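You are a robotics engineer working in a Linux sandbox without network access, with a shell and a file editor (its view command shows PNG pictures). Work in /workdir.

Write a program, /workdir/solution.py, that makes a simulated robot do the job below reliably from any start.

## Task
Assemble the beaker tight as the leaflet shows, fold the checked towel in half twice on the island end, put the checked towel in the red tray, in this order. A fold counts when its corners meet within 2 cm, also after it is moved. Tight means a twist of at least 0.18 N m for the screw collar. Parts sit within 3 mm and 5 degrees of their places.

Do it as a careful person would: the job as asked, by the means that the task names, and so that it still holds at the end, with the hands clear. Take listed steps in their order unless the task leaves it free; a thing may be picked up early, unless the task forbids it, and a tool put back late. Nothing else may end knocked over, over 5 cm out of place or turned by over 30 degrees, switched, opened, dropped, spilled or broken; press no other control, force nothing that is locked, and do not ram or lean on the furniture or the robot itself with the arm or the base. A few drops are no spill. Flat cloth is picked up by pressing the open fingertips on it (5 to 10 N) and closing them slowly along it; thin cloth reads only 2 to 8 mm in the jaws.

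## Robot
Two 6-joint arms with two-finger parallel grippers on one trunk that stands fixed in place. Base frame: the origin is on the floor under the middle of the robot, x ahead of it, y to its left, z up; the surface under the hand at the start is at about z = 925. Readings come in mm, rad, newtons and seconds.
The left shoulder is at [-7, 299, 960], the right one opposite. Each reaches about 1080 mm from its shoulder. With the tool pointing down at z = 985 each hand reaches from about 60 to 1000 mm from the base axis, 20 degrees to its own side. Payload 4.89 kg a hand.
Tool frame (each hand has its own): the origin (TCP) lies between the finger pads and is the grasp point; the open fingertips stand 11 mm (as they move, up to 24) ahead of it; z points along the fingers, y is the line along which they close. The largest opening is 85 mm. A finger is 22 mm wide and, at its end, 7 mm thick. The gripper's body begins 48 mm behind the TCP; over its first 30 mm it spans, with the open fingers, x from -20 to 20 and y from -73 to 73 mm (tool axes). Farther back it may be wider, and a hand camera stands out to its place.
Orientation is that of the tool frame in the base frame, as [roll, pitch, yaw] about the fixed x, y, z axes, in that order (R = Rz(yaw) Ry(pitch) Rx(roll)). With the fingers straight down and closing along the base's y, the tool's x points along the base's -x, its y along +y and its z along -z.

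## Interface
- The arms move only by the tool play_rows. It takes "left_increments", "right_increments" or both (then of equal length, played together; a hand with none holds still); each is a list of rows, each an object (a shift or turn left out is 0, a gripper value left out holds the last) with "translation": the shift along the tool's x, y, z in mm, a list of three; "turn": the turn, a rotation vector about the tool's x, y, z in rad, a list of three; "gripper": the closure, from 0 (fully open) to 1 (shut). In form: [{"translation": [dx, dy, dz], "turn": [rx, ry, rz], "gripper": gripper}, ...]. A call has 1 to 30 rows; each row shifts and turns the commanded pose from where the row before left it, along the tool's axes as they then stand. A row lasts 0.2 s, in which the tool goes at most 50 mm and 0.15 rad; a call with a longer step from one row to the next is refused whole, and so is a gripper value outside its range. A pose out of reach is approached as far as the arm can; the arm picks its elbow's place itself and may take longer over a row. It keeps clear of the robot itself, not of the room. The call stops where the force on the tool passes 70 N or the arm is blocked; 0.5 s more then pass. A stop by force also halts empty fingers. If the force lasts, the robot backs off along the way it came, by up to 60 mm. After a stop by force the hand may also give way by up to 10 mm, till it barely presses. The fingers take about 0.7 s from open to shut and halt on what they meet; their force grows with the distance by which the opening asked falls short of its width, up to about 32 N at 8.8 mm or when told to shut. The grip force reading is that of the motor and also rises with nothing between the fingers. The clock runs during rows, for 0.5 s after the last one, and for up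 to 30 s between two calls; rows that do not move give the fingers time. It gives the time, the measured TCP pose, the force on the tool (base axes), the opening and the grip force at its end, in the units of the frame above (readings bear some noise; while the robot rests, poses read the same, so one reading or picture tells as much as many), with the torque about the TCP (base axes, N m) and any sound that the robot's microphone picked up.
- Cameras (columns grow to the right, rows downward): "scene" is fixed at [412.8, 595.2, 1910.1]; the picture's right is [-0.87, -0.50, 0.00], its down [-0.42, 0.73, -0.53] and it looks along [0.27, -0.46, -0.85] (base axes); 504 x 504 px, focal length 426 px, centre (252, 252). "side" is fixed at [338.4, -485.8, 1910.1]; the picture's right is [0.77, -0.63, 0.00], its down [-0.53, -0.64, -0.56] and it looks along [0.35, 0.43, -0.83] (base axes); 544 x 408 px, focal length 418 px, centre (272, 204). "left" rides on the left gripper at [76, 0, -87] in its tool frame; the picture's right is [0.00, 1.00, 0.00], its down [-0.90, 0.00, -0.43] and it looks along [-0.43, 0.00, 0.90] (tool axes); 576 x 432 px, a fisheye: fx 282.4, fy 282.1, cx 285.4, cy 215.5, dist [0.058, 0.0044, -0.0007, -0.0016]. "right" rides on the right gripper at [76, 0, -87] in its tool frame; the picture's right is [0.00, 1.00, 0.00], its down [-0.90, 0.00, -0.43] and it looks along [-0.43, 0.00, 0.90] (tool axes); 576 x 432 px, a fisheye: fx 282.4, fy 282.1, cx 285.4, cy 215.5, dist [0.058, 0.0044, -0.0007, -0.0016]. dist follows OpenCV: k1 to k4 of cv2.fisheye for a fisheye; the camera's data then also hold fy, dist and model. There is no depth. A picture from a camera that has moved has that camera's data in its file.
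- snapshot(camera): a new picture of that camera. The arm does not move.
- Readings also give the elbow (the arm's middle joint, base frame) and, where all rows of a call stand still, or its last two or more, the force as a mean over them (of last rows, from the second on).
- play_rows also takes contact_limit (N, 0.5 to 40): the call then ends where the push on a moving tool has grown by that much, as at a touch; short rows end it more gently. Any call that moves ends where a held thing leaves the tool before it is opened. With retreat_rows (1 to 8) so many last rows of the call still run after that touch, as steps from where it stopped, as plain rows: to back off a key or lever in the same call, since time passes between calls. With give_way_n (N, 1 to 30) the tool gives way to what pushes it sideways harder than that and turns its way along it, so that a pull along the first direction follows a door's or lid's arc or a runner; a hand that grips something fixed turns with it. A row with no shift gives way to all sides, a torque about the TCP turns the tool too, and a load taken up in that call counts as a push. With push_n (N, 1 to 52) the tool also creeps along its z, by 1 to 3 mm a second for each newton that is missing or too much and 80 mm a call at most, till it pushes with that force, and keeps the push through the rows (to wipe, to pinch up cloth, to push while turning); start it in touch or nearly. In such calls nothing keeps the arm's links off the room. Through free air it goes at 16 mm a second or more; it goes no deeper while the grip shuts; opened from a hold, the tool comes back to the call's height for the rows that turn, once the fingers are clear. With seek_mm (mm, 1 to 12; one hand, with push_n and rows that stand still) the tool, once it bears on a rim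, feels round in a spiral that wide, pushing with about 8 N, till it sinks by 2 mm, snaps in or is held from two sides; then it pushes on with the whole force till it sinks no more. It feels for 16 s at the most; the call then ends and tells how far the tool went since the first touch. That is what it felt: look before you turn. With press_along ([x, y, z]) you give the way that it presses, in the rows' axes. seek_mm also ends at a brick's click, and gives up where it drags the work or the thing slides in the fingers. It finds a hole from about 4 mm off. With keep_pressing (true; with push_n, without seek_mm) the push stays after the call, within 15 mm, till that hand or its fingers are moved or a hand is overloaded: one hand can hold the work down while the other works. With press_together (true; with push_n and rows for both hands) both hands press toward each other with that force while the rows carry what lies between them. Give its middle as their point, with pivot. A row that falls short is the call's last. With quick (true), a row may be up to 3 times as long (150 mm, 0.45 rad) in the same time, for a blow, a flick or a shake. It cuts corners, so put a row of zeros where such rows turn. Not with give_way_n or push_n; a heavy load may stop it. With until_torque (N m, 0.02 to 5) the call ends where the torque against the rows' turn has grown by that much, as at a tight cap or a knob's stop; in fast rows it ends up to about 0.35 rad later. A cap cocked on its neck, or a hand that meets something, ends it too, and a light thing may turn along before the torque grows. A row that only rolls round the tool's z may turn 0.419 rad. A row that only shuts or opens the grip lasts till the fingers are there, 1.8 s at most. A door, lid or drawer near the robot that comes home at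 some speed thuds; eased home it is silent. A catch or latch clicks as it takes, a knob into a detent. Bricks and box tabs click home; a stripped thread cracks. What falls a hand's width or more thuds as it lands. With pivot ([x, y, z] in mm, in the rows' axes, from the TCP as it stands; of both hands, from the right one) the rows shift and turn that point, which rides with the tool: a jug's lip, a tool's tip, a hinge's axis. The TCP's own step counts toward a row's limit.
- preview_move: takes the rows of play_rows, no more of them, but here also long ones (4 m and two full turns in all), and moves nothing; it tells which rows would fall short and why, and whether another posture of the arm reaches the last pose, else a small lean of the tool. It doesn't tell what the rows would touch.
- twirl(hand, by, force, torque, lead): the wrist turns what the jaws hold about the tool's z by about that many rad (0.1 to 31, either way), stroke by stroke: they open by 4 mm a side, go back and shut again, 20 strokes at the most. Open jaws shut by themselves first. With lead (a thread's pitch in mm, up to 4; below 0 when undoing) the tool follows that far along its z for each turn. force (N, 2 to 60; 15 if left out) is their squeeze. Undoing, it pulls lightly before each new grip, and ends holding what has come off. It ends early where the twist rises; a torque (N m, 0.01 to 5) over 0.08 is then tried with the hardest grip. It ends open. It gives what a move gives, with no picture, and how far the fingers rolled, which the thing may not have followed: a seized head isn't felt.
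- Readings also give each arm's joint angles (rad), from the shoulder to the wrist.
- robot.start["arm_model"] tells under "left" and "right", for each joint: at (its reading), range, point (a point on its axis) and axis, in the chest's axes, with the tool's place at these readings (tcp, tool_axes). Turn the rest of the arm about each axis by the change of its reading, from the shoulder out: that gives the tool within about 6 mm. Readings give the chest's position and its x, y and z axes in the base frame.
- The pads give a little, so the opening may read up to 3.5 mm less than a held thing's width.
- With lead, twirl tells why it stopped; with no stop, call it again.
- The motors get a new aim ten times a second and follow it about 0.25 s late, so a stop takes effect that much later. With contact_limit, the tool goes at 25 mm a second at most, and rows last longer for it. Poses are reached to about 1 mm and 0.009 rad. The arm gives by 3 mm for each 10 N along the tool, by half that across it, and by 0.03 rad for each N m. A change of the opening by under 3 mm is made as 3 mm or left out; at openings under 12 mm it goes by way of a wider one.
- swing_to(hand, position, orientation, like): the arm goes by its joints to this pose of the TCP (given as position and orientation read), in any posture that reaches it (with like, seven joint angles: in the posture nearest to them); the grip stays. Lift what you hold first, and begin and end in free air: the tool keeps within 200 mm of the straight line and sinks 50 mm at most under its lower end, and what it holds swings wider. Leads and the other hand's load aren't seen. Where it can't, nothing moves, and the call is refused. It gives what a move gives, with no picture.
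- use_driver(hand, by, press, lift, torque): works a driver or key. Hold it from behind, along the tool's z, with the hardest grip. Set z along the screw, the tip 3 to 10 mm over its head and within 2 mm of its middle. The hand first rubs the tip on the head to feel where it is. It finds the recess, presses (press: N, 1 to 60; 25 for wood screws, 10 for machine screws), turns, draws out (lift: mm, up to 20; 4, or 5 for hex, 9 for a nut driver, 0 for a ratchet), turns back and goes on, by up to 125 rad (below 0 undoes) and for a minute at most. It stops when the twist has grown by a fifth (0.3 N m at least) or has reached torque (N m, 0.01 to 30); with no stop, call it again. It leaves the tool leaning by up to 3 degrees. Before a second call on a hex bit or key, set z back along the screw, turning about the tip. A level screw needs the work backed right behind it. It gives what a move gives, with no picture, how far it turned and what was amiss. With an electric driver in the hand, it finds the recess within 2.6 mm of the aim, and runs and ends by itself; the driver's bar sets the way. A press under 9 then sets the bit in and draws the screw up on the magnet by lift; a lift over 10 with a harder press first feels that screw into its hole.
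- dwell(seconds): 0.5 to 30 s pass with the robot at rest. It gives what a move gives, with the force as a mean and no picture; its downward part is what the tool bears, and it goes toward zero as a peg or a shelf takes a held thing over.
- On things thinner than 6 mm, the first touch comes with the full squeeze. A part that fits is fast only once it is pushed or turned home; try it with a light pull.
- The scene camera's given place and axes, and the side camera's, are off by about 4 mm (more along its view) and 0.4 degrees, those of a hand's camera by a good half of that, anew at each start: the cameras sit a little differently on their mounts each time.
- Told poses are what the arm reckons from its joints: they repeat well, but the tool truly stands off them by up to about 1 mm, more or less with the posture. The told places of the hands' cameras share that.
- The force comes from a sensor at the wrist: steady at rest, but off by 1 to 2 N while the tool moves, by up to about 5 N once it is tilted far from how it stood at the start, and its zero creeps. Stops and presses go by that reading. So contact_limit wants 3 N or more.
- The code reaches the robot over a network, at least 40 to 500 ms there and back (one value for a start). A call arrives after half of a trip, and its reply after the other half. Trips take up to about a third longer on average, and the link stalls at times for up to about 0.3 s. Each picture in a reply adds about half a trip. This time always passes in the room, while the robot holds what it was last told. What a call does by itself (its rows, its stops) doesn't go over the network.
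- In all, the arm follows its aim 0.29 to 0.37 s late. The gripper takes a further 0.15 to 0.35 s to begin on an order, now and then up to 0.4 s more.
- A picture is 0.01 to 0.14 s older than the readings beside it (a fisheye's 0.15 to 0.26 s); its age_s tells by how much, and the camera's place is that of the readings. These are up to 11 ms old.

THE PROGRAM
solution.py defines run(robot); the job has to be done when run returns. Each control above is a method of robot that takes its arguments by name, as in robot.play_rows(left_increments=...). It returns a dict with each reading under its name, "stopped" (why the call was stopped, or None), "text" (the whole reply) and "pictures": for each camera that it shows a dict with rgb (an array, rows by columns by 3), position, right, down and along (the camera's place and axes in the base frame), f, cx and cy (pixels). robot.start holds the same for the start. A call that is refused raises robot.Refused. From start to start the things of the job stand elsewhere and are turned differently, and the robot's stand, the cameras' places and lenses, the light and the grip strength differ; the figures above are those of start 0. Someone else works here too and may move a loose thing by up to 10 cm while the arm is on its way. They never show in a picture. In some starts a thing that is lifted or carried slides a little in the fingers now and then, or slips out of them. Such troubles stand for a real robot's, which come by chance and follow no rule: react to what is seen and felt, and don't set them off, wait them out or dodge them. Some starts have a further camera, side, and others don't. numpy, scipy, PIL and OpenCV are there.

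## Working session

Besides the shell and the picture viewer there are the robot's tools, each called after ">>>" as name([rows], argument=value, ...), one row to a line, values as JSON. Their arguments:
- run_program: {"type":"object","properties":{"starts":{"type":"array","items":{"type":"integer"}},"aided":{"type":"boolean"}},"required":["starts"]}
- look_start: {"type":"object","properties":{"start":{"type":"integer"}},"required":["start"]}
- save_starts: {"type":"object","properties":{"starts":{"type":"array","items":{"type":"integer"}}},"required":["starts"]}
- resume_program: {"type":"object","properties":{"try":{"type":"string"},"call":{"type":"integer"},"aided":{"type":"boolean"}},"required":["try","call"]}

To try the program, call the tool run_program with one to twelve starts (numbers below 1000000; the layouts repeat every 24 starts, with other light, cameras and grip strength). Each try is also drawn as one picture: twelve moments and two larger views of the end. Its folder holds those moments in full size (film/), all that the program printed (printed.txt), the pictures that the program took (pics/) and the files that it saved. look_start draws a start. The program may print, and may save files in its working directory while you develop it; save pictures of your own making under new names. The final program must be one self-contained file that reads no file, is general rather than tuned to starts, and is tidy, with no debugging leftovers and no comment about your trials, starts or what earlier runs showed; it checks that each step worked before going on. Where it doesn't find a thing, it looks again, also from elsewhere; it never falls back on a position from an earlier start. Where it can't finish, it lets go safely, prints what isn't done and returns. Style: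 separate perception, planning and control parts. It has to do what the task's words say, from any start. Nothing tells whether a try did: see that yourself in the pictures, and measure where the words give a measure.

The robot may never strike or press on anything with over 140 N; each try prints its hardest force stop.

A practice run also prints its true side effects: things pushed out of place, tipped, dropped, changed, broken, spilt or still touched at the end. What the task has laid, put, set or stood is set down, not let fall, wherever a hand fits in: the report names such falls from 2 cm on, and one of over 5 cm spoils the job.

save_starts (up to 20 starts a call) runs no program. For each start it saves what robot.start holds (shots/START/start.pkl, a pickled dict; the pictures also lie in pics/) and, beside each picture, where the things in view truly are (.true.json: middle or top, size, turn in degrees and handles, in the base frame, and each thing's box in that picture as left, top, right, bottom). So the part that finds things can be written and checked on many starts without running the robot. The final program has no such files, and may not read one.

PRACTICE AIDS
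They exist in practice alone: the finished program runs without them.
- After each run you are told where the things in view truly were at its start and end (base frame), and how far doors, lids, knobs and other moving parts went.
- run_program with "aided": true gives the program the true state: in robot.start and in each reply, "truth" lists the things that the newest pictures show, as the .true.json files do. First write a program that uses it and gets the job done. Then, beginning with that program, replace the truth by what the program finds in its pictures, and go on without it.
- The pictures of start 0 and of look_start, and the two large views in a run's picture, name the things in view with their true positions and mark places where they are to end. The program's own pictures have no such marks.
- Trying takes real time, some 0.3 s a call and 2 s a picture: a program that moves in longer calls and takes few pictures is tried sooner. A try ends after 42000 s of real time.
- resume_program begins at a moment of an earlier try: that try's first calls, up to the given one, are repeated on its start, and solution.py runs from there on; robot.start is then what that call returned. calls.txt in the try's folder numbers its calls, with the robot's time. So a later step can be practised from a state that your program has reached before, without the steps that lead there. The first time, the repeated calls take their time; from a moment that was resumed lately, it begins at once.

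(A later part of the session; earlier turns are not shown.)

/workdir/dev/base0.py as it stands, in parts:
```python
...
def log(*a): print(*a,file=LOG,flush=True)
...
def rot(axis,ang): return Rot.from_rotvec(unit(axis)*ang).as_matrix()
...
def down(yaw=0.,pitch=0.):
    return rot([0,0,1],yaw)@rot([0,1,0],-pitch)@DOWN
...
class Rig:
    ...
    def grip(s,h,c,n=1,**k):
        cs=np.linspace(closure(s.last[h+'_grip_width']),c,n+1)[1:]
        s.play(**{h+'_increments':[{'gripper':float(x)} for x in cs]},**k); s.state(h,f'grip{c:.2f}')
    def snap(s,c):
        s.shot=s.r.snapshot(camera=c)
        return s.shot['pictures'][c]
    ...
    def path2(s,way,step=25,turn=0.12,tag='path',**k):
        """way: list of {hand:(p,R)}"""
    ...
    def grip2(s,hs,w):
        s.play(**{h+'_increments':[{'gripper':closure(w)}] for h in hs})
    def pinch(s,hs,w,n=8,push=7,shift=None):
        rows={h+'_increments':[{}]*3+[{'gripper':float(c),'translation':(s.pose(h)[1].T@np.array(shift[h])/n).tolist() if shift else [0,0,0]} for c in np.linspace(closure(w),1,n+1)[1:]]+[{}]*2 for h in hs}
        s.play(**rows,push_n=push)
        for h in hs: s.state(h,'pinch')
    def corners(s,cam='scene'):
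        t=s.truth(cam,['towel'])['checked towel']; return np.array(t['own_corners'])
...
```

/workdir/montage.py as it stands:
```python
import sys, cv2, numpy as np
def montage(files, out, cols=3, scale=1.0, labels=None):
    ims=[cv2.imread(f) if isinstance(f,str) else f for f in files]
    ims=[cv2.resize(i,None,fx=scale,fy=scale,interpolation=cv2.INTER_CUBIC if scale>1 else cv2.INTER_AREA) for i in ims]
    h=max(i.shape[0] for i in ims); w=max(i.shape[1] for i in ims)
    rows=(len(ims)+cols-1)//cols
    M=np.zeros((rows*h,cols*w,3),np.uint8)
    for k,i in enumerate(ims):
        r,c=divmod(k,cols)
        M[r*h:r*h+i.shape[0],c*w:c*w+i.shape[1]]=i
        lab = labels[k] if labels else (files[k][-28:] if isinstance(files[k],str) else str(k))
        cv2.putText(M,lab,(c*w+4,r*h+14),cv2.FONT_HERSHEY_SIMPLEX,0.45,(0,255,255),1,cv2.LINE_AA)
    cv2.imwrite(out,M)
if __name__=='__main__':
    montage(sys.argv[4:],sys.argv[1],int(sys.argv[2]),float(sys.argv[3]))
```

```bash
cd /workdir && cat > tl.sh <<'EOF'
#!/bin/bash
grep -E "pinch|STOP|  T |grip" $1/log.txt | cut -c1-${2:-200} | sed "s/'centre': //; s/'foot_top_z': //; s/\.0\([],]\)/\1/g; s/'own_corners'//; s/checked towel//"
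EOF
chmod +x tl.sh; ./tl.sh runs/014_start24; tail -2 runs/014_start24/calls.txt; python3 - <<'EOF'
import cv2,glob
from montage import montage
fs=sorted(glob.glob(f'runs/014_start24/pics/*_right.png'))
ims=[cv2.imread(f)[20:380,106:466] for f in fs[-7:]]
ims+=[cv2.resize(cv2.imread(sorted(glob.glob(f'runs/014_start24/pics/*_scene.png'))[-1])[140:380,140:380],(360,360))]
montage(ims,'v/m1.png',4,1.0)
EOF
```

```text
   T  {[678, 62, 927], 'top_z': 937, : [[749, 268, 928], [744, -144, 935], [751, -148, 926], [750, 269, 926]], 'lies_open': 0.53}
53.6 pinch right [680.7, -126.7, 950.5] [3.082, 0.007, 3.133] F [-0.4, -1.1, 8.6] M [0.1, 0.16, 0.05] w 5.6 28.2  []
54.6 grip1.00 right [680.7, -126.7, 950.5] [3.082, 0.007, 3.133] F [-0.5, -1.2, 8.8] M [0.11, 0.15, 0.05] w 5.6 28.9  []
   T  {[677, 49, 928], 'top_z': 946, : [[748, 254, 928], [731, -153, 931], [739, -152, 926], [749, 256, 926]], 'lies_open': 0.51}
   T  {[677, 48, 933], 'top_z': 976, : [[748, 252, 928], [733, -148, 960], [741, -148, 957], [749, 254, 926]], 'lies_open': 0.49}
   T  {[676, -3, 934], 'top_z': 978, : [[747, 202, 928], [734, -198, 963], [742, -197, 960], [748, 204, 926]], 'lies_open': 0.49}
   T  {[677, 75, 949], 'top_z': 1039, : [[747, 202, 928], [733, 53, 1025], [741, 55, 1018], [748, 204, 926]], 'lies_open': 0.28}
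   T  {[678, 99, 930], 'top_z': 957, : [[747, 203, 928], [735, 135, 943], [743, 136, 937], [748, 204, 926]], 'lies_open': 0.26}
   T  {[678, 100, 930], 'top_z': 962, : [[747, 202, 928], [744, 170, 962], [748, 165, 962], [748, 204, 926]], 'lies_open': 0.26}
   T  {[678, 102, 929], 'top_z': 943, : [[747, 202, 928], [745, 203, 931], [750, 196, 938], [748, 204, 926]], 'lies_open': 0.26}
56 80.6 s play_rows
57 80.7 s snapshot
```

View /workdir/v/m1.png

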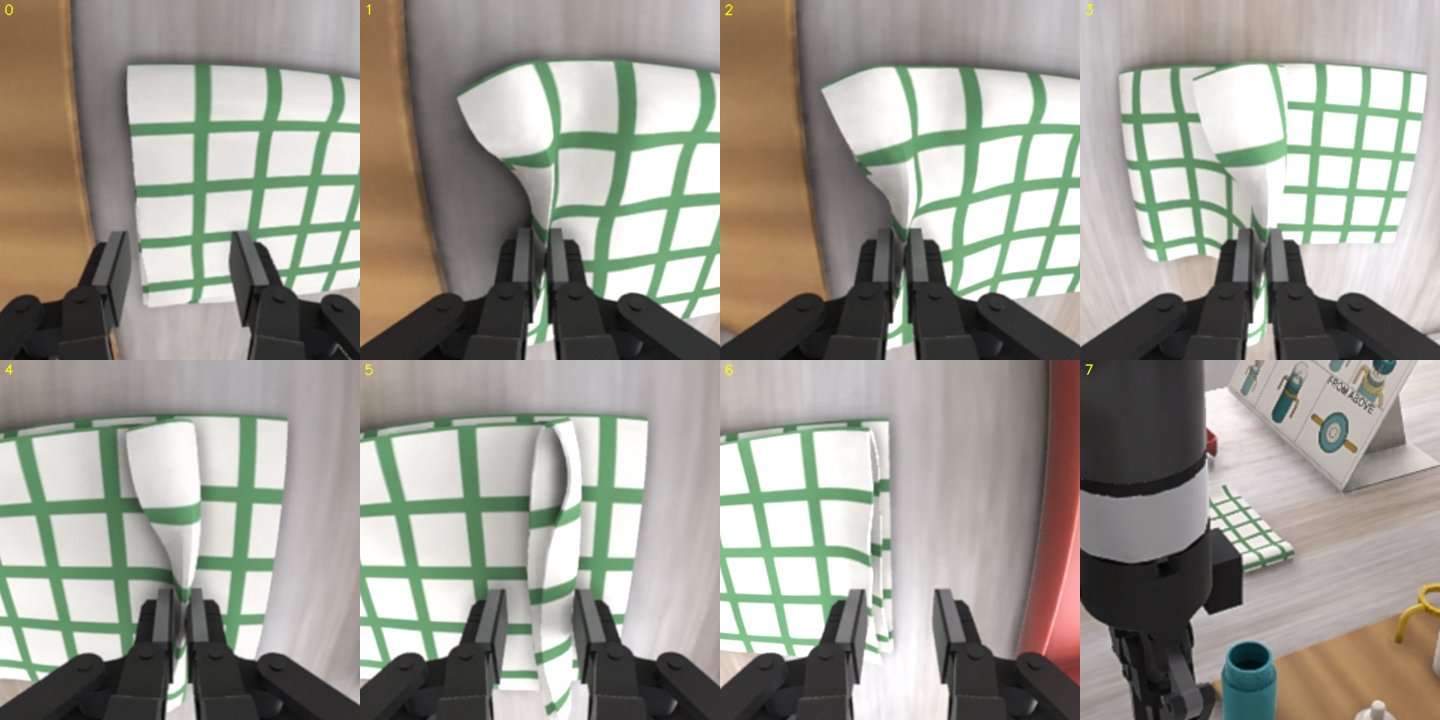

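```bash
cd /workdir
cat dev/base0.py > solution.py; cat >> solution.py <<'EOF'
def run(robot):
    g=Rig(robot); h='left'; w,e,lean=50,-3,3
    C=g.corners()
    ey=np.array([0,1,0.]); ex=np.cross(ey,[0,0,1]); a=0
    E=np.array([676,-3,925.])
    P=E+ey*(e+w/2)
    def at(p,z,a=0,lean=0):
        R=rot([0,0,1],a)@rot(-ex,np.radians(lean))@down()
        return {h:(np.r_[np.array(p)[:2],925+z]-R[:,2]*24,R)}
    g.grip2([h],w)
    g.path2([at(P,200,0,-lean),at(P,80,0,-lean)],step=45); g.snap(h); g.path2([at(P,14,0,-lean)],step=10)
    g.pinch([h],w,10,8); g.grip(h,1); g.corners(); g.snap(h)
    g.path2([at(P,40)],step=8); g.corners(); g.snap(h)
    g.path2([at(P+ey*60,120),at(P+ey*130,190),at(P+ey*140,235)],step=12); g.corners(); g.snap('scene'); g.snap(h)
    a=np.radians(3-90); u=np.array([np.cos(np.radians(3)),np.sin(np.radians(3)),0]); T=np.array([630,393,0.])
    F=T+u*(141-20)
    g.path2([at(F,235,a)],step=15,turn=0.08); g.corners(); g.snap('scene')
    g.path2([at(F,185,a),at(F-u*25,160,a),at(F-u*90,105,a)],step=8); g.corners(); g.snap('scene'); g.snap(h)
    g.path2([at(F-u*150,45,a),at(F-u*167,18,a)],step=8); g.corners(); g.snap(h)
    g.grip2([h],30); g.corners(); g.snap(h)
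    g.path2([at(F-u*217,18,a)],step=8); g.path2([at(F-u*217,130,a)],step=15); g.path2([at(T,130,a)]); C=g.corners(); g.snap(h)
    print(C-C.mean(0))
    g.path2([{h:(np.array([400,420,1200.]),down())}],step=45); g.snap('scene')
EOF
```

```text
(no output)
```

>>> resume_program(try="runs/014_start24", call=56, aided=true)

```text
start 24: the program ran to its end; ended at 128 s after 36 calls; force stops 0; side effects: none; picture: runs/015_start24/film.png
truly, at the start (base frame, mm): beaker cup middle [552.0, -256.0, 990.0], turned 13.0 degrees; handle ring middle [827.0, -219.0, 958.0], turned -179.0 degrees; spout middle [670.0, -317.0, 957.0], turned 119.0 degrees; screw collar middle [589.0, -374.0, 948.0], turned -77.0 degrees; spout cover middle [766.0, -387.0, 959.0], turned -73.0 degrees; checked towel middle [700.0, 63.0, 926.0], its own corners [[551.0, 268.0, 926.0], [550.0, -144.0, 926.0], [850.0, -144.0, 926.0], [848.0, 267.0, 926.0]], 100% lying open; island end top [640.0, -62.0, 925.0], turned -90.0 degrees; tray top [630.0, 393.0, 929.0], turned -87.0 degrees; red tray middle [630.0, 393.0, 942.0], turned -87.0 degrees
truly, at the end (base frame, mm): beaker cup middle [552.0, -256.0, 990.0], turned 13.0 degrees; handle ring middle [827.0, -219.0, 958.0], turned -179.0 degrees; spout middle [670.0, -317.0, 957.0], turned 119.0 degrees; screw collar middle [589.0, -374.0, 948.0], turned -77.0 degrees; spout cover middle [766.0, -387.0, 959.0], turned -73.0 degrees; checked towel middle [640.0, 402.0, 937.0], its own corners [[757.0, 355.0, 930.0], [746.0, 351.0, 931.0], [709.0, 309.0, 930.0], [763.0, 404.0, 930.0]], 30% lying open; island end top [640.0, -62.0, 925.0], turned -90.0 degrees; tray top [630.0, 393.0, 929.0], turned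 -87.0 degrees; red tray middle [630.0, 393.0, 942.0], turned -87.0 degrees; orange t-shirt middle [661.0, -539.0, 955.0], its own corners (two of the hem, then the upper outer ends) [[629.0, -550.0, 934.0], [655.0, -557.0, 926.0], [719.0, -625.0, 926.0], [634.0, -439.0, 927.0]], the middle of its top edge [705.0, -522.0, 927.0], 21% lying open; drying board middle [700.0, -283.0, 957.0], turned -90.0 degrees
truly, parts that move: island second drawer slides from 0 (shut) to 428 (open) mm: 0 at the start, 0 to 0 on the way, 0 at the end
[[ 13.25   0.25  -0.25]
 [  2.25  -3.75   0.75]
 [-34.75 -45.75  -0.25]
 [ 19.25  49.25  -0.25]]
```

```bash
cd /workdir && ./tl.sh runs/015_start24; python3 - <<'EOF'
import cv2,glob
from montage import montage
fs=sorted(glob.glob(f'runs/015_start24/pics/*_left.png'))
ims=[cv2.imread(f)[20:380,106:466] for f in fs[-8:]]
ims+=[cv2.imread(f)[20:380,20:380] for f in sorted(glob.glob(f'runs/015_start24/pics/*_scene.png'))[-10:-8]]
montage(ims,'v/m1.png',5,0.85)
EOF
```

```text
   T  {[678, 102, 929], 'top_z': 943, : [[747, 202, 928], [745, 203, 931], [750, 196, 938], [748, 204, 926]], 'lies_open': 0.26}
92.4 pinch left [676.5, 18, 951.5] [3.09, 0.005, 3.14] F [1.4, -1, 9.4] M [0.09, 0, 0] w 4.0 28.8  []
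93.3 grip1.00 left [676.5, 18, 951.5] [3.09, 0.005, 3.14] F [1.3, -0.9, 9.4] M [0.08, -0.02, 0] w 4.0 28.7  []
   T  {[676, 88, 931], 'top_z': 962, : [[740, 190, 928], [737, 190, 930], [744, 177, 936], [741, 192, 926]], 'lies_open': 0.23}
   T  {[674, 82, 941], 'top_z': 993, : [[737, 182, 928], [734, 182, 931], [741, 170, 935], [738, 184, 926]], 'lies_open': 0.22}
   T  {[668, 168, 1089], 'top_z': 1190, : [[721, 163, 981], [719, 164, 984], [733, 218, 1020], [677, 161, 952]], 'lies_open': 0.08}
   T  {[759, 410, 1088], 'top_z': 1192, : [[757, 361, 978], [757, 363, 981], [810, 342, 1017], [750, 403, 950]], 'lies_open': 0.08}
   T  {[697, 410, 981], 'top_z': 1063, : [[752, 356, 930], [761, 358, 930], [773, 328, 930], [770, 403, 930]], 'lies_open': 0.17}
   T  {[655, 404, 939], 'top_z': 977, : [[759, 355, 930], [765, 356, 932], [743, 321, 931], [765, 405, 930]], 'lies_open': 0.25}
   T  {[654, 404, 938], 'top_z': 970, : [[759, 355, 930], [765, 356, 932], [744, 321, 931], [765, 405, 930]], 'lies_open': 0.26}
   T  {[640, 402, 937], 'top_z': 963, : [[757, 355, 930], [746, 351, 931], [709, 309, 930], [763, 404, 930]], 'lies_open': 0.3}
```

View /workdir/v/m1.png

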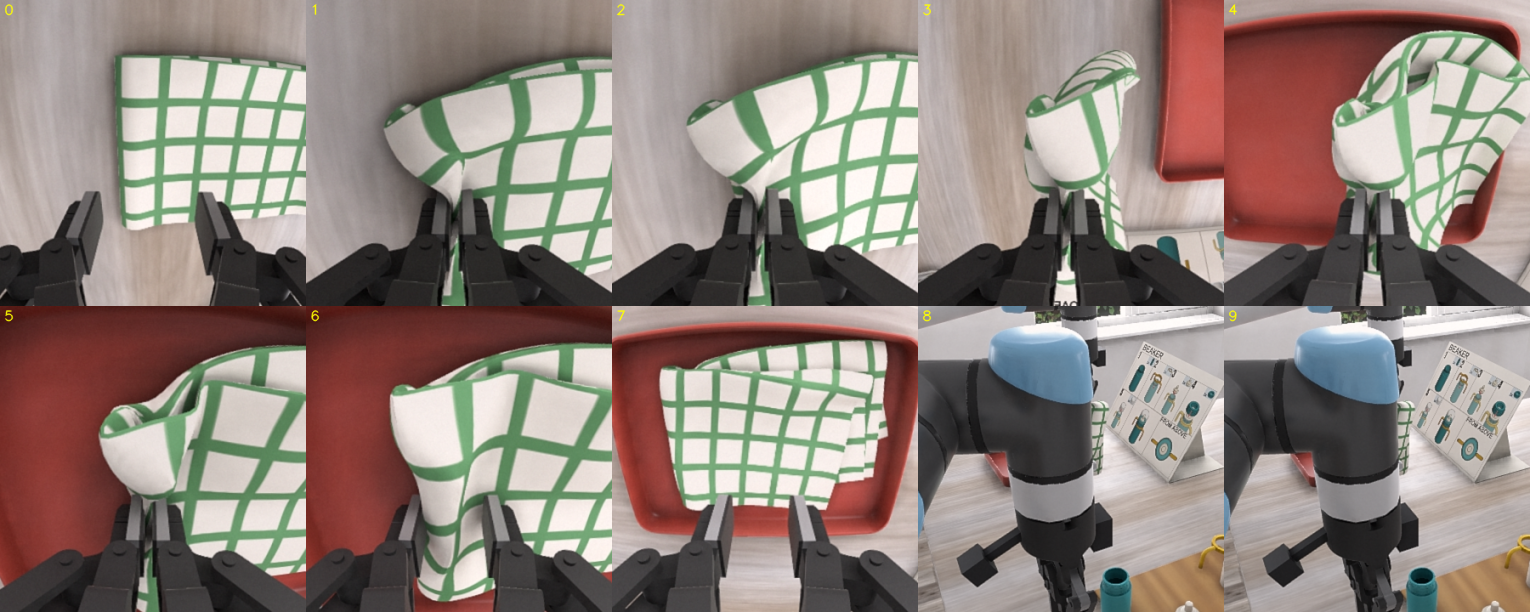

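```bash
cd /workdir && cat dev/base0.py > solution.py; cat >> solution.py <<'EOF'
def run(robot):
    g=Rig(robot); h='left'; w,e,lean=54,-5,9
    C=g.corners()
    ey=np.array([0,-1,0.]); ex=np.cross(ey,[0,0,1]); a=0
    E=np.array([690,203,925.])
    P=E+ey*(e+w/2)
    def at(p,z,a=0,lean=0):
        R=rot([0,0,1],a)@rot(-ex,np.radians(lean))@down()
        return {h:(np.r_[np.array(p)[:2],925+z]-R[:,2]*24,R)}
    g.grip2([h],w)
    g.path2([at(P,200,0,-lean),at(P,80,0,-lean)],step=45); g.snap(h); g.path2([at(P,10,0,-lean)],step=10)
    g.pinch([h],w,10,8); g.grip(h,1); g.corners(); g.snap(h)
    g.path2([at(P,40)],step=8); g.corners(); g.snap(h)
    g.path2([at(P+ey*60,120),at(P+ey*130,190),at(P+ey*140,235)],step=12); g.corners(); g.snap(h)
    a=np.radians(3+90); u=np.array([np.cos(np.radians(3)),np.sin(np.radians(3)),0]); T=np.array([630,393,0.])
    F=T+u*(141-20)
    g.path2([at(F,235,a)],step=15,turn=0.08); g.corners(); g.snap('scene')
    g.path2([at(F,185,a),at(F-u*25,160,a),at(F-u*90,105,a)],step=8); g.corners(); g.snap(h)
    g.path2([at(F-u*150,45,a),at(F-u*163,20,a)],step=8); g.corners(); g.snap(h)
    g.grip2([h],36); g.corners(); g.snap(h)
    g.path2([at(F-u*215,20,a)],step=8); g.path2([at(F-u*215,130,a)],step=15); g.path2([at(T,130,a)]); C=g.corners(); g.snap(h)
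    print(C-C.mean(0))
EOF
```

```text
(no output)
```

>>> resume_program(try="runs/014_start24", call=56, aided=true)

```text
start 24: the program ran to its end; ended at 125 s after 32 calls; force stops 0; side effects: none; picture: runs/016_start24/film.png
truly, at the start (base frame, mm): beaker cup middle [552.0, -256.0, 990.0], turned 13.0 degrees; handle ring middle [827.0, -219.0, 958.0], turned -179.0 degrees; spout middle [670.0, -317.0, 957.0], turned 119.0 degrees; screw collar middle [589.0, -374.0, 948.0], turned -77.0 degrees; spout cover middle [766.0, -387.0, 959.0], turned -73.0 degrees; checked towel middle [700.0, 63.0, 926.0], its own corners [[551.0, 268.0, 926.0], [550.0, -144.0, 926.0], [850.0, -144.0, 926.0], [848.0, 267.0, 926.0]], 100% lying open; island end top [640.0, -62.0, 925.0], turned -90.0 degrees; tray top [630.0, 393.0, 929.0], turned -87.0 degrees; red tray middle [630.0, 393.0, 942.0], turned -87.0 degrees
truly, at the end (base frame, mm): beaker cup middle [552.0, -256.0, 990.0], turned 13.0 degrees; handle ring middle [827.0, -219.0, 958.0], turned -179.0 degrees; spout middle [670.0, -317.0, 957.0], turned 119.0 degrees; screw collar middle [589.0, -374.0, 948.0], turned -77.0 degrees; spout cover middle [766.0, -387.0, 959.0], turned -73.0 degrees; checked towel middle [655.0, 385.0, 933.0], its own corners [[555.0, 445.0, 931.0], [551.0, 444.0, 933.0], [548.0, 445.0, 936.0], [555.0, 450.0, 930.0]], 26% lying open; island end top [640.0, -62.0, 925.0], turned -90.0 degrees; tray top [630.0, 393.0, 929.0], turned -87.0 degrees; red tray middle [630.0, 393.0, 942.0], turned -87.0 degrees; beaker leaflet middle [996.0, 319.0, 1058.0], turned -90.0 degrees; orange t-shirt middle [661.0, -539.0, 955.0], its own corners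 (two of the hem, then the upper outer ends) [[629.0, -550.0, 934.0], [655.0, -557.0, 926.0], [719.0, -625.0, 926.0], [634.0, -439.0, 927.0]], the middle of its top edge [705.0, -522.0, 927.0], 21% lying open; drying board middle [700.0, -283.0, 957.0], turned -90.0 degrees
truly, parts that move: island second drawer slides from 0 (shut) to 428 (open) mm: 0 at the start, 0 to 0 on the way, 0 at the end
[[ 2.75 -1.   -1.5 ]
 [-1.25 -2.    0.5 ]
 [-4.25 -1.    3.5 ]
 [ 2.75  4.   -2.5 ]]
```

```bash
cd /workdir && ls && cat dev/base0.py && cat dev/cam.py && cat montage.py
```

```text
dev
montage.py
pics
runs
shots
solution.py
start0
tl.sh
v
import numpy as np, cv2, pickle
from scipy.spatial.transform import Rotation as Rot
np.set_printoptions(precision=2,suppress=True,linewidth=160)
LOG=open('log.txt','w')
def log(*a): print(*a,file=LOG,flush=True)
def unit(v):
    v=np.asarray(v,float); return v/np.linalg.norm(v)
def rot(axis,ang): return Rot.from_rotvec(unit(axis)*ang).as_matrix()
DOWN=np.diag([-1.,1.,-1.])
def down(yaw=0.,pitch=0.):
    return rot([0,0,1],yaw)@rot([0,1,0],-pitch)@DOWN
CAM=np.array([76.,0,-87]); CAM_AX=unit([-0.43,0,0.90])
def closure(w): return float(np.clip(1-w/85.2,0,1))
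class Rig:
    def __init__(s,robot):
        s.r=robot; s.last=robot.start; s.n=0
    def pose(s,h):
        return np.array(s.last[h+'_position'],float), Rot.from_euler('xyz',s.last[h+'_orientation']).as_matrix()
    def state(s,h,tag=''):
        L=s.last
        log(f"{L['time']:.1f}",tag,h,L[h+'_position'],L[h+'_orientation'],'F',L[h+'_ft_force'],'M',L[h+'_moment'],'w',L[h+'_grip_width'],L[h+'_gripper_force'],'STOP '+str(L['stopped']) if L['stopped'] else '',
            [l for l in L['text'].split('\n') if not l.startswith(('left','right','chest','time'))])
    def play(s,**k):
        s.last=s.r.play_rows(**k)
        return s.last
    def rows(s,p0,R0,p1,R1,step=45,turn=0.14,grip=None):
        rv=Rot.from_matrix(R0.T@R1).as_rotvec()
        n=int(max(1,np.ceil(np.linalg.norm(p1-p0)/step),np.ceil(np.linalg.norm(rv)/turn)))
        out=[];R=R0
        for i in range(n):
            row={'translation':(R.T@(p1-p0)/n).tolist(),'turn':(rv/n).tolist()}
            if grip is not None: row['gripper']=grip
            out.append(row); R=R@Rot.from_rotvec(rv/n).as_matrix()
        return out
    def move(s,h,p,R=None,step=45,grip=None,tag='move',**k):
        p0,R0=s.pose(h)
        if R is None: R=R0
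        rows=s.rows(p0,R0,np.array(p,float),R,step,grip=grip)
        for i in range(0,len(rows),30):
            s.play(**{h+'_increments':rows[i:i+30]},**k)
            if s.last['stopped']: break
        s.state(h,tag+str(np.round(p,1)))
        return s.last
    def by(s,h,d,**k): return s.move(h,s.pose(h)[0]+np.array(d),**k)
    def grip(s,h,c,n=1,**k):
        cs=np.linspace(closure(s.last[h+'_grip_width']),c,n+1)[1:]
        s.play(**{h+'_increments':[{'gripper':float(x)} for x in cs]},**k); s.state(h,f'grip{c:.2f}')
    def snap(s,c):
        s.shot=s.r.snapshot(camera=c)
        return s.shot['pictures'][c]
    def look(s,h,target,R,dist):
        p=np.array(target,float)-dist*(R@CAM_AX)-R@CAM
        s.move(h,p,R)
        return s.snap(h)
    def truth(s,cam='scene',show=None):
        s.snap(cam)
        T={t['name']:t for t in s.shot.get('truth',[])}
        for n,t in T.items():
            if show and any(x in n for x in show): log('   T',n,{k:v for k,v in t.items() if k not in('name','box','size','corners')})
        return T
    def path2(s,way,step=25,turn=0.12,tag='path',**k):
        """way: list of {hand:(p,R)}"""
        hs=list(way[0]); cur={h:s.pose(h) for h in hs}; rows={h:[] for h in hs}
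        for w in way:
            n=1
            for h in hs:
                p1,R1=w[h]; p0,R0=cur[h]
                n=int(max(n,np.ceil(np.linalg.norm(p1-p0)/step),np.ceil(np.linalg.norm(Rot.from_matrix(R0.T@R1).as_rotvec())/turn)))
            for h in hs:
                p1,R1=w[h]; p0,R0=cur[h]; rv=Rot.from_matrix(R0.T@R1).as_rotvec(); R=R0
                for i in range(n):
                    rows[h].append({'translation':(R.T@(p1-p0)/n).tolist(),'turn':(rv/n).tolist()}); R=R@Rot.from_rotvec(rv/n).as_matrix()
                cur[h]=(np.array(p1,float),R1)
        for i in range(0,len(rows[hs[0]]),30):
            s.play(**{h+'_increments':rows[h][i:i+30] for h in hs},**k)
            if s.last['stopped']: break
        for h in hs: s.state(h,tag)
    def grip2(s,hs,w):
        s.play(**{h+'_increments':[{'gripper':closure(w)}] for h in hs})
    def pinch(s,hs,w,n=8,push=7,shift=None):
        rows={h+'_increments':[{}]*3+[{'gripper':float(c),'translation':(s.pose(h)[1].T@np.array(shift[h])/n).tolist() if shift else [0,0,0]} for c in np.linspace(closure(w),1,n+1)[1:]]+[{}]*2 for h in hs}
        s.play(**rows,push_n=push)
        for h in hs: s.state(h,'pinch')
    def corners(s,cam='scene'):
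        t=s.truth(cam,['towel'])['checked towel']; return np.array(t['own_corners'])
def variant():
    import os,re
    return int(re.search(r'start(\d+)',os.getcwd()).group(1))//24
def tip(w): return float(np.interp(w,[0,15,36,58,72,85],[24,24,23,20,16.5,11]))
import json, cv2, numpy as np
def load(path):
    d=json.load(open(path.replace('.png','.json')))
    d={k:(np.array(v) if isinstance(v,list) else v) for k,v in d.items()}
    d['rgb']=cv2.imread(path)[:,:,::-1].copy()
    return d
def project(p,X):
    X=np.asarray(X,float)-p['position']
    x,y,z=X@p['right'],X@p['down'],X@p['along']
    if 'dist' in p:
        r=np.hypot(x,y)+1e-9; t=np.arctan2(r,z); k=p['dist']; t2=t*t
        td=t*(1+t2*(k[0]+t2*(k[1]+t2*(k[2]+t2*k[3]))))
        return np.stack([p['f']*td*x/r+p['cx'],p['fy']*td*y/r+p['cy']],-1)
    return np.stack([p['f']*x/z+p['cx']-.5,p['f']*y/z+p['cy']-.5],-1)
def plane(p,o,u,v,ur,vr,s,grid=10):
    a=np.arange(ur[0],ur[1],1/s); b=np.arange(vr[0],vr[1],1/s)
    X=np.array(o)+a[None,:,None]*np.array(u)+b[:,None,None]*np.array(v)
    uv=project(p,X).astype(np.float32)
    im=cv2.remap(p['rgb'][:,:,::-1],uv[...,0],uv[...,1],cv2.INTER_CUBIC)
    if grid:
        o2=im.copy()
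        for x in np.arange(np.ceil(ur[0]/grid)*grid,ur[1],grid):
            i=int(round((x-ur[0])*s)); cv2.line(o2,(i,0),(i,im.shape[0]),(0,0,255),1); cv2.putText(im,str(int(x)),(i+1,im.shape[0]-3),0,0.35,(255,0,0))
        for y in np.arange(np.ceil(vr[0]/grid)*grid,vr[1],grid):
            i=int(round((y-vr[0])*s)); cv2.line(o2,(0,i),(im.shape[1],i),(0,0,255),1); cv2.putText(im,str(int(y)),(0,i-1),0,0.35,(255,0,0))
        im=cv2.addWeighted(im,0.7,o2,0.3,0)
    return im
import sys, cv2, numpy as np
def montage(files, out, cols=3, scale=1.0, labels=None):
    ims=[cv2.imread(f) if isinstance(f,str) else f for f in files]
    ims=[cv2.resize(i,None,fx=scale,fy=scale,interpolation=cv2.INTER_CUBIC if scale>1 else cv2.INTER_AREA) for i in ims]
    h=max(i.shape[0] for i in ims); w=max(i.shape[1] for i in ims)
    rows=(len(ims)+cols-1)//cols
    M=np.zeros((rows*h,cols*w,3),np.uint8)
    for k,i in enumerate(ims):
        r,c=divmod(k,cols)
        M[r*h:r*h+i.shape[0],c*w:c*w+i.shape[1]]=i
        lab = labels[k] if labels else (files[k][-28:] if isinstance(files[k],str) else str(k))
        cv2.putText(M,lab,(c*w+4,r*h+14),cv2.FONT_HERSHEY_SIMPLEX,0.45,(0,255,255),1,cv2.LINE_AA)
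    cv2.imwrite(out,M)
if __name__=='__main__':
    montage(sys.argv[4:],sys.argv[1],int(sys.argv[2]),float(sys.argv[3]))
```

View /workdir/start0/pics/000_scene.png

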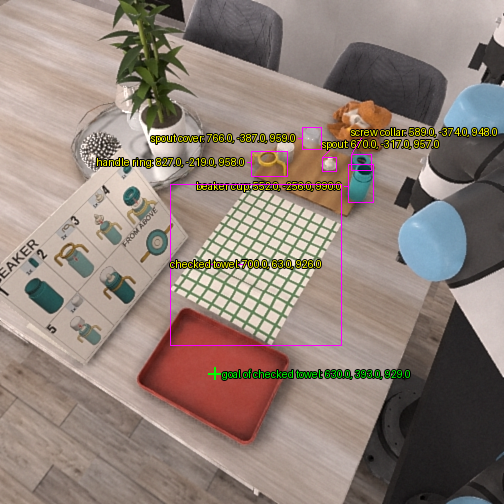

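```bash
cd /workdir && ls runs shots && ls runs/004_start7/pics | head -60 && cat solution.py | tail -60 && cat runs/016_start24/log.txt | cut -c1-220 | head -40
```

```text
runs:
003_start0
004_start1
004_start2
004_start7
004_start8
005_start1
006_start1
007_start1
008_start1
009_start1
010_start0
011_start0
012_start0
012_start24
013_start0
013_start24
013_start48
014_start24
015_start24
016_start24

shots:
0
1
10
11
12
13
2
3
4
5
6
7
8
9
000_left.json
000_left.png
000_right.json
000_right.png
000_scene.json
000_scene.png
000_side.json
000_side.png
003_right.json
003_right.png
006_right.json
006_right.png
008_right.json
008_right.png
010_right.json
010_right.png
014_right.json
014_right.png
017_right.json
017_right.png
019_right.json
019_right.png
025_right.json
025_right.png
027_right.json
027_right.png
030_right.json
030_right.png
035_right.json
035_right.png
037_right.json
037_right.png
040_right.json
040_right.png
045_right.json
045_right.png
048_right.json
048_right.png
050_right.json
050_right.png
055_right.json
055_right.png
058_right.json
058_right.png
060_right.json
060_right.png
        p=np.array(target,float)-dist*(R@CAM_AX)-R@CAM
        s.move(h,p,R)
        return s.snap(h)
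    def truth(s,cam='scene',show=None):
        s.snap(cam)
        T={t['name']:t for t in s.shot.get('truth',[])}
        for n,t in T.items():
            if show and any(x in n for x in show): log('   T',n,{k:v for k,v in t.items() if k not in('name','box','size','corners')})
        return T
    def path2(s,way,step=25,turn=0.12,tag='path',**k):
        """way: list of {hand:(p,R)}"""
        hs=list(way[0]); cur={h:s.pose(h) for h in hs}; rows={h:[] for h in hs}
        for w in way:
            n=1
            for h in hs:
                p1,R1=w[h]; p0,R0=cur[h]
                n=int(max(n,np.ceil(np.linalg.norm(p1-p0)/step),np.ceil(np.linalg.norm(Rot.from_matrix(R0.T@R1).as_rotvec())/turn)))
            for h in hs:
                p1,R1=w[h]; p0,R0=cur[h]; rv=Rot.from_matrix(R0.T@R1).as_rotvec(); R=R0
                for i in range(n):
                    rows[h].append({'translation':(R.T@(p1-p0)/n).tolist(),'turn':(rv/n).tolist()}); R=R@Rot.from_rotvec(rv/n).as_matrix()
                cur[h]=(np.array(p1,float),R1)
        for i in range(0,len(rows[hs[0]]),30):
            s.play(**{h+'_increments':rows[h][i:i+30] for h in hs},**k)
            if s.last['stopped']: break
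        for h in hs: s.state(h,tag)
    def grip2(s,hs,w):
        s.play(**{h+'_increments':[{'gripper':closure(w)}] for h in hs})
    def pinch(s,hs,w,n=8,push=7,shift=None):
        rows={h+'_increments':[{}]*3+[{'gripper':float(c),'translation':(s.pose(h)[1].T@np.array(shift[h])/n).tolist() if shift else [0,0,0]} for c in np.linspace(closure(w),1,n+1)[1:]]+[{}]*2 for h in hs}
        s.play(**rows,push_n=push)
        for h in hs: s.state(h,'pinch')
    def corners(s,cam='scene'):
        t=s.truth(cam,['towel'])['checked towel']; return np.array(t['own_corners'])
def variant():
    import os,re
    return int(re.search(r'start(\d+)',os.getcwd()).group(1))//24
def tip(w): return float(np.interp(w,[0,15,36,58,72,85],[24,24,23,20,16.5,11]))
def run(robot):
    g=Rig(robot); h='left'; w,e,lean=54,-5,9
    C=g.corners()
    ey=np.array([0,-1,0.]); ex=np.cross(ey,[0,0,1]); a=0
    E=np.array([690,203,925.])
    P=E+ey*(e+w/2)
    def at(p,z,a=0,lean=0):
        R=rot([0,0,1],a)@rot(-ex,np.radians(lean))@down()
        return {h:(np.r_[np.array(p)[:2],925+z]-R[:,2]*24,R)}
    g.grip2([h],w)
    g.path2([at(P,200,0,-lean),at(P,80,0,-lean)],step=45); g.snap(h); g.path2([at(P,10,0,-lean)],step=10)
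    g.pinch([h],w,10,8); g.grip(h,1); g.corners(); g.snap(h)
    g.path2([at(P,40)],step=8); g.corners(); g.snap(h)
    g.path2([at(P+ey*60,120),at(P+ey*130,190),at(P+ey*140,235)],step=12); g.corners(); g.snap(h)
    a=np.radians(3+90); u=np.array([np.cos(np.radians(3)),np.sin(np.radians(3)),0]); T=np.array([630,393,0.])
    F=T+u*(141-20)
    g.path2([at(F,235,a)],step=15,turn=0.08); g.corners(); g.snap('scene')
    g.path2([at(F,185,a),at(F-u*25,160,a),at(F-u*90,105,a)],step=8); g.corners(); g.snap(h)
    g.path2([at(F-u*150,45,a),at(F-u*163,20,a)],step=8); g.corners(); g.snap(h)
    g.grip2([h],36); g.corners(); g.snap(h)
    g.path2([at(F-u*215,20,a)],step=8); g.path2([at(F-u*215,130,a)],step=15); g.path2([at(T,130,a)]); C=g.corners(); g.snap(h)
    print(C-C.mean(0))
   T checked towel {'centre': [678.0, 102.0, 929.0], 'top_z': 943.0, 'own_corners': [[747.0, 202.0, 928.0], [745.0, 203.0, 931.0], [750.0, 196.0, 938.0], [748.0, 204.0, 926.0]], 'lies_open': 0.26}
85.2 path left [690.0, 184.4, 1029.0] [-2.981, 0.0, 3.14] F [-0.3, 0.0, 0.6] M [0.0, -0.03, 0.01] w 54.1 0.1  []
87.7 path left [690.0, 184.8, 958.0] [-2.99, 0.002, 3.14] F [-0.2, 0.0, 0.6] M [-0.01, -0.03, 0.0] w 54.1 0.1  []
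92.2 pinch left [690.5, 184.4, 953.6] [-2.985, 0.002, -3.14] F [1.5, 1.3, 8.8] M [-0.02, -0.06, 0.04] w 7.2 18.7  []
93.2 grip1.00 left [690.5, 184.4, 953.6] [-2.985, 0.002, -3.14] F [1.5, 1.4, 8.7] M [-0.03, -0.06, 0.05] w 7.2 18.9  []
   T checked towel {'centre': [678.0, 102.0, 930.0], 'top_z': 954.0, 'own_corners': [[742.0, 194.0, 929.0], [743.0, 197.0, 947.0], [750.0, 192.0, 952.0], [742.0, 195.0, 926.0]], 'lies_open': 0.26}
95.4 path left [689.5, 180.0, 985.5] [3.137, -0.002, 3.14] F [0.0, -0.1, -0.1] M [-0.02, 0.0, 0.0] w 3.2 28.9  []
   T checked towel {'centre': [677.0, 108.0, 937.0], 'top_z': 985.0, 'own_corners': [[743.0, 188.0, 966.0], [744.0, 178.0, 983.0], [749.0, 174.0, 985.0], [745.0, 192.0, 960.0]], 'lies_open': 0.24}
100.8 path left [689.4, 41.5, 1183.4] [-3.14, -0.003, 3.14] F [-0.3, 0.4, -0.6] M [-0.07, -0.03, 0.01] w 3.2 28.7  []
   T checked towel {'centre': [680.0, 41.0, 1072.0], 'top_z': 1183.0, 'own_corners': [[743.0, 45.0, 1165.0], [744.0, 40.0, 1181.0], [749.0, 36.0, 1182.0], [747.0, 46.0, 1160.0]], 'lies_open': 0.08}
106.9 path left [751.0, 399.3, 1185.6] [-3.138, 0.0, -1.52] F [-0.1, -0.4, -0.2] M [0.02, -0.02, -0.06] w 2.9 28.9  []
   T checked towel {'centre': [750.0, 389.0, 1074.0], 'top_z': 1186.0, 'own_corners': [[746.0, 452.0, 1166.0], [748.0, 452.0, 1182.0], [755.0, 460.0, 1183.0], [743.0, 455.0, 1162.0]], 'lies_open': 0.07}
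112.5 path left [661.5, 394.8, 1053.6] [3.142, 0.002, -1.516] F [0.0, -0.1, 0.0] M [0.01, 0.02, -0.02] w 2.9 28.8  []
   T checked towel {'centre': [688.0, 387.0, 965.0], 'top_z': 1053.0, 'own_corners': [[657.0, 448.0, 1034.0], [659.0, 448.0, 1051.0], [667.0, 456.0, 1051.0], [652.0, 450.0, 1031.0]], 'lies_open': 0.17}
116.5 path left [587.9, 390.9, 969.5] [3.142, 0.002, -1.516] F [0.2, -0.2, 0.3] M [0.02, 0.03, -0.04] w 2.9 28.9  []
   T checked towel {'centre': [658.0, 385.0, 936.0], 'top_z': 970.0, 'own_corners': [[570.0, 438.0, 952.0], [577.0, 443.0, 966.0], [577.0, 450.0, 967.0], [564.0, 441.0, 947.0]], 'lies_open': 0.25}
   T checked towel {'centre': [657.0, 385.0, 934.0], 'top_z': 959.0, 'own_corners': [[556.0, 442.0, 931.0], [556.0, 442.0, 948.0], [560.0, 449.0, 952.0], [556.0, 447.0, 930.0]], 'lies_open': 0.26}
120.7 path left [536.8, 388.4, 968.3] [3.142, 0.002, -1.516] F [0.7, 0.2, -0.1] M [-0.05, 0.08, -0.01] w 36.0 0.1  []
123.0 path left [535.6, 388.8, 1079.2] [3.142, -0.002, -1.524] F [0.0, 0.0, -0.3] M [-0.02, -0.01, 0.0] w 36.0 0.1  []
124.5 path left [629.7, 392.4, 1077.6] [3.14, -0.002, -1.524] F [-0.1, -0.3, -0.3] M [0.03, -0.03, -0.02] w 36.0 0.1  []
   T checked towel {'centre': [655.0, 385.0, 933.0], 'top_z': 949.0, 'own_corners': [[555.0, 445.0, 931.0], [551.0, 444.0, 933.0], [548.0, 445.0, 936.0], [555.0, 450.0, 930.0]], 'lies_open': 0.26}
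```

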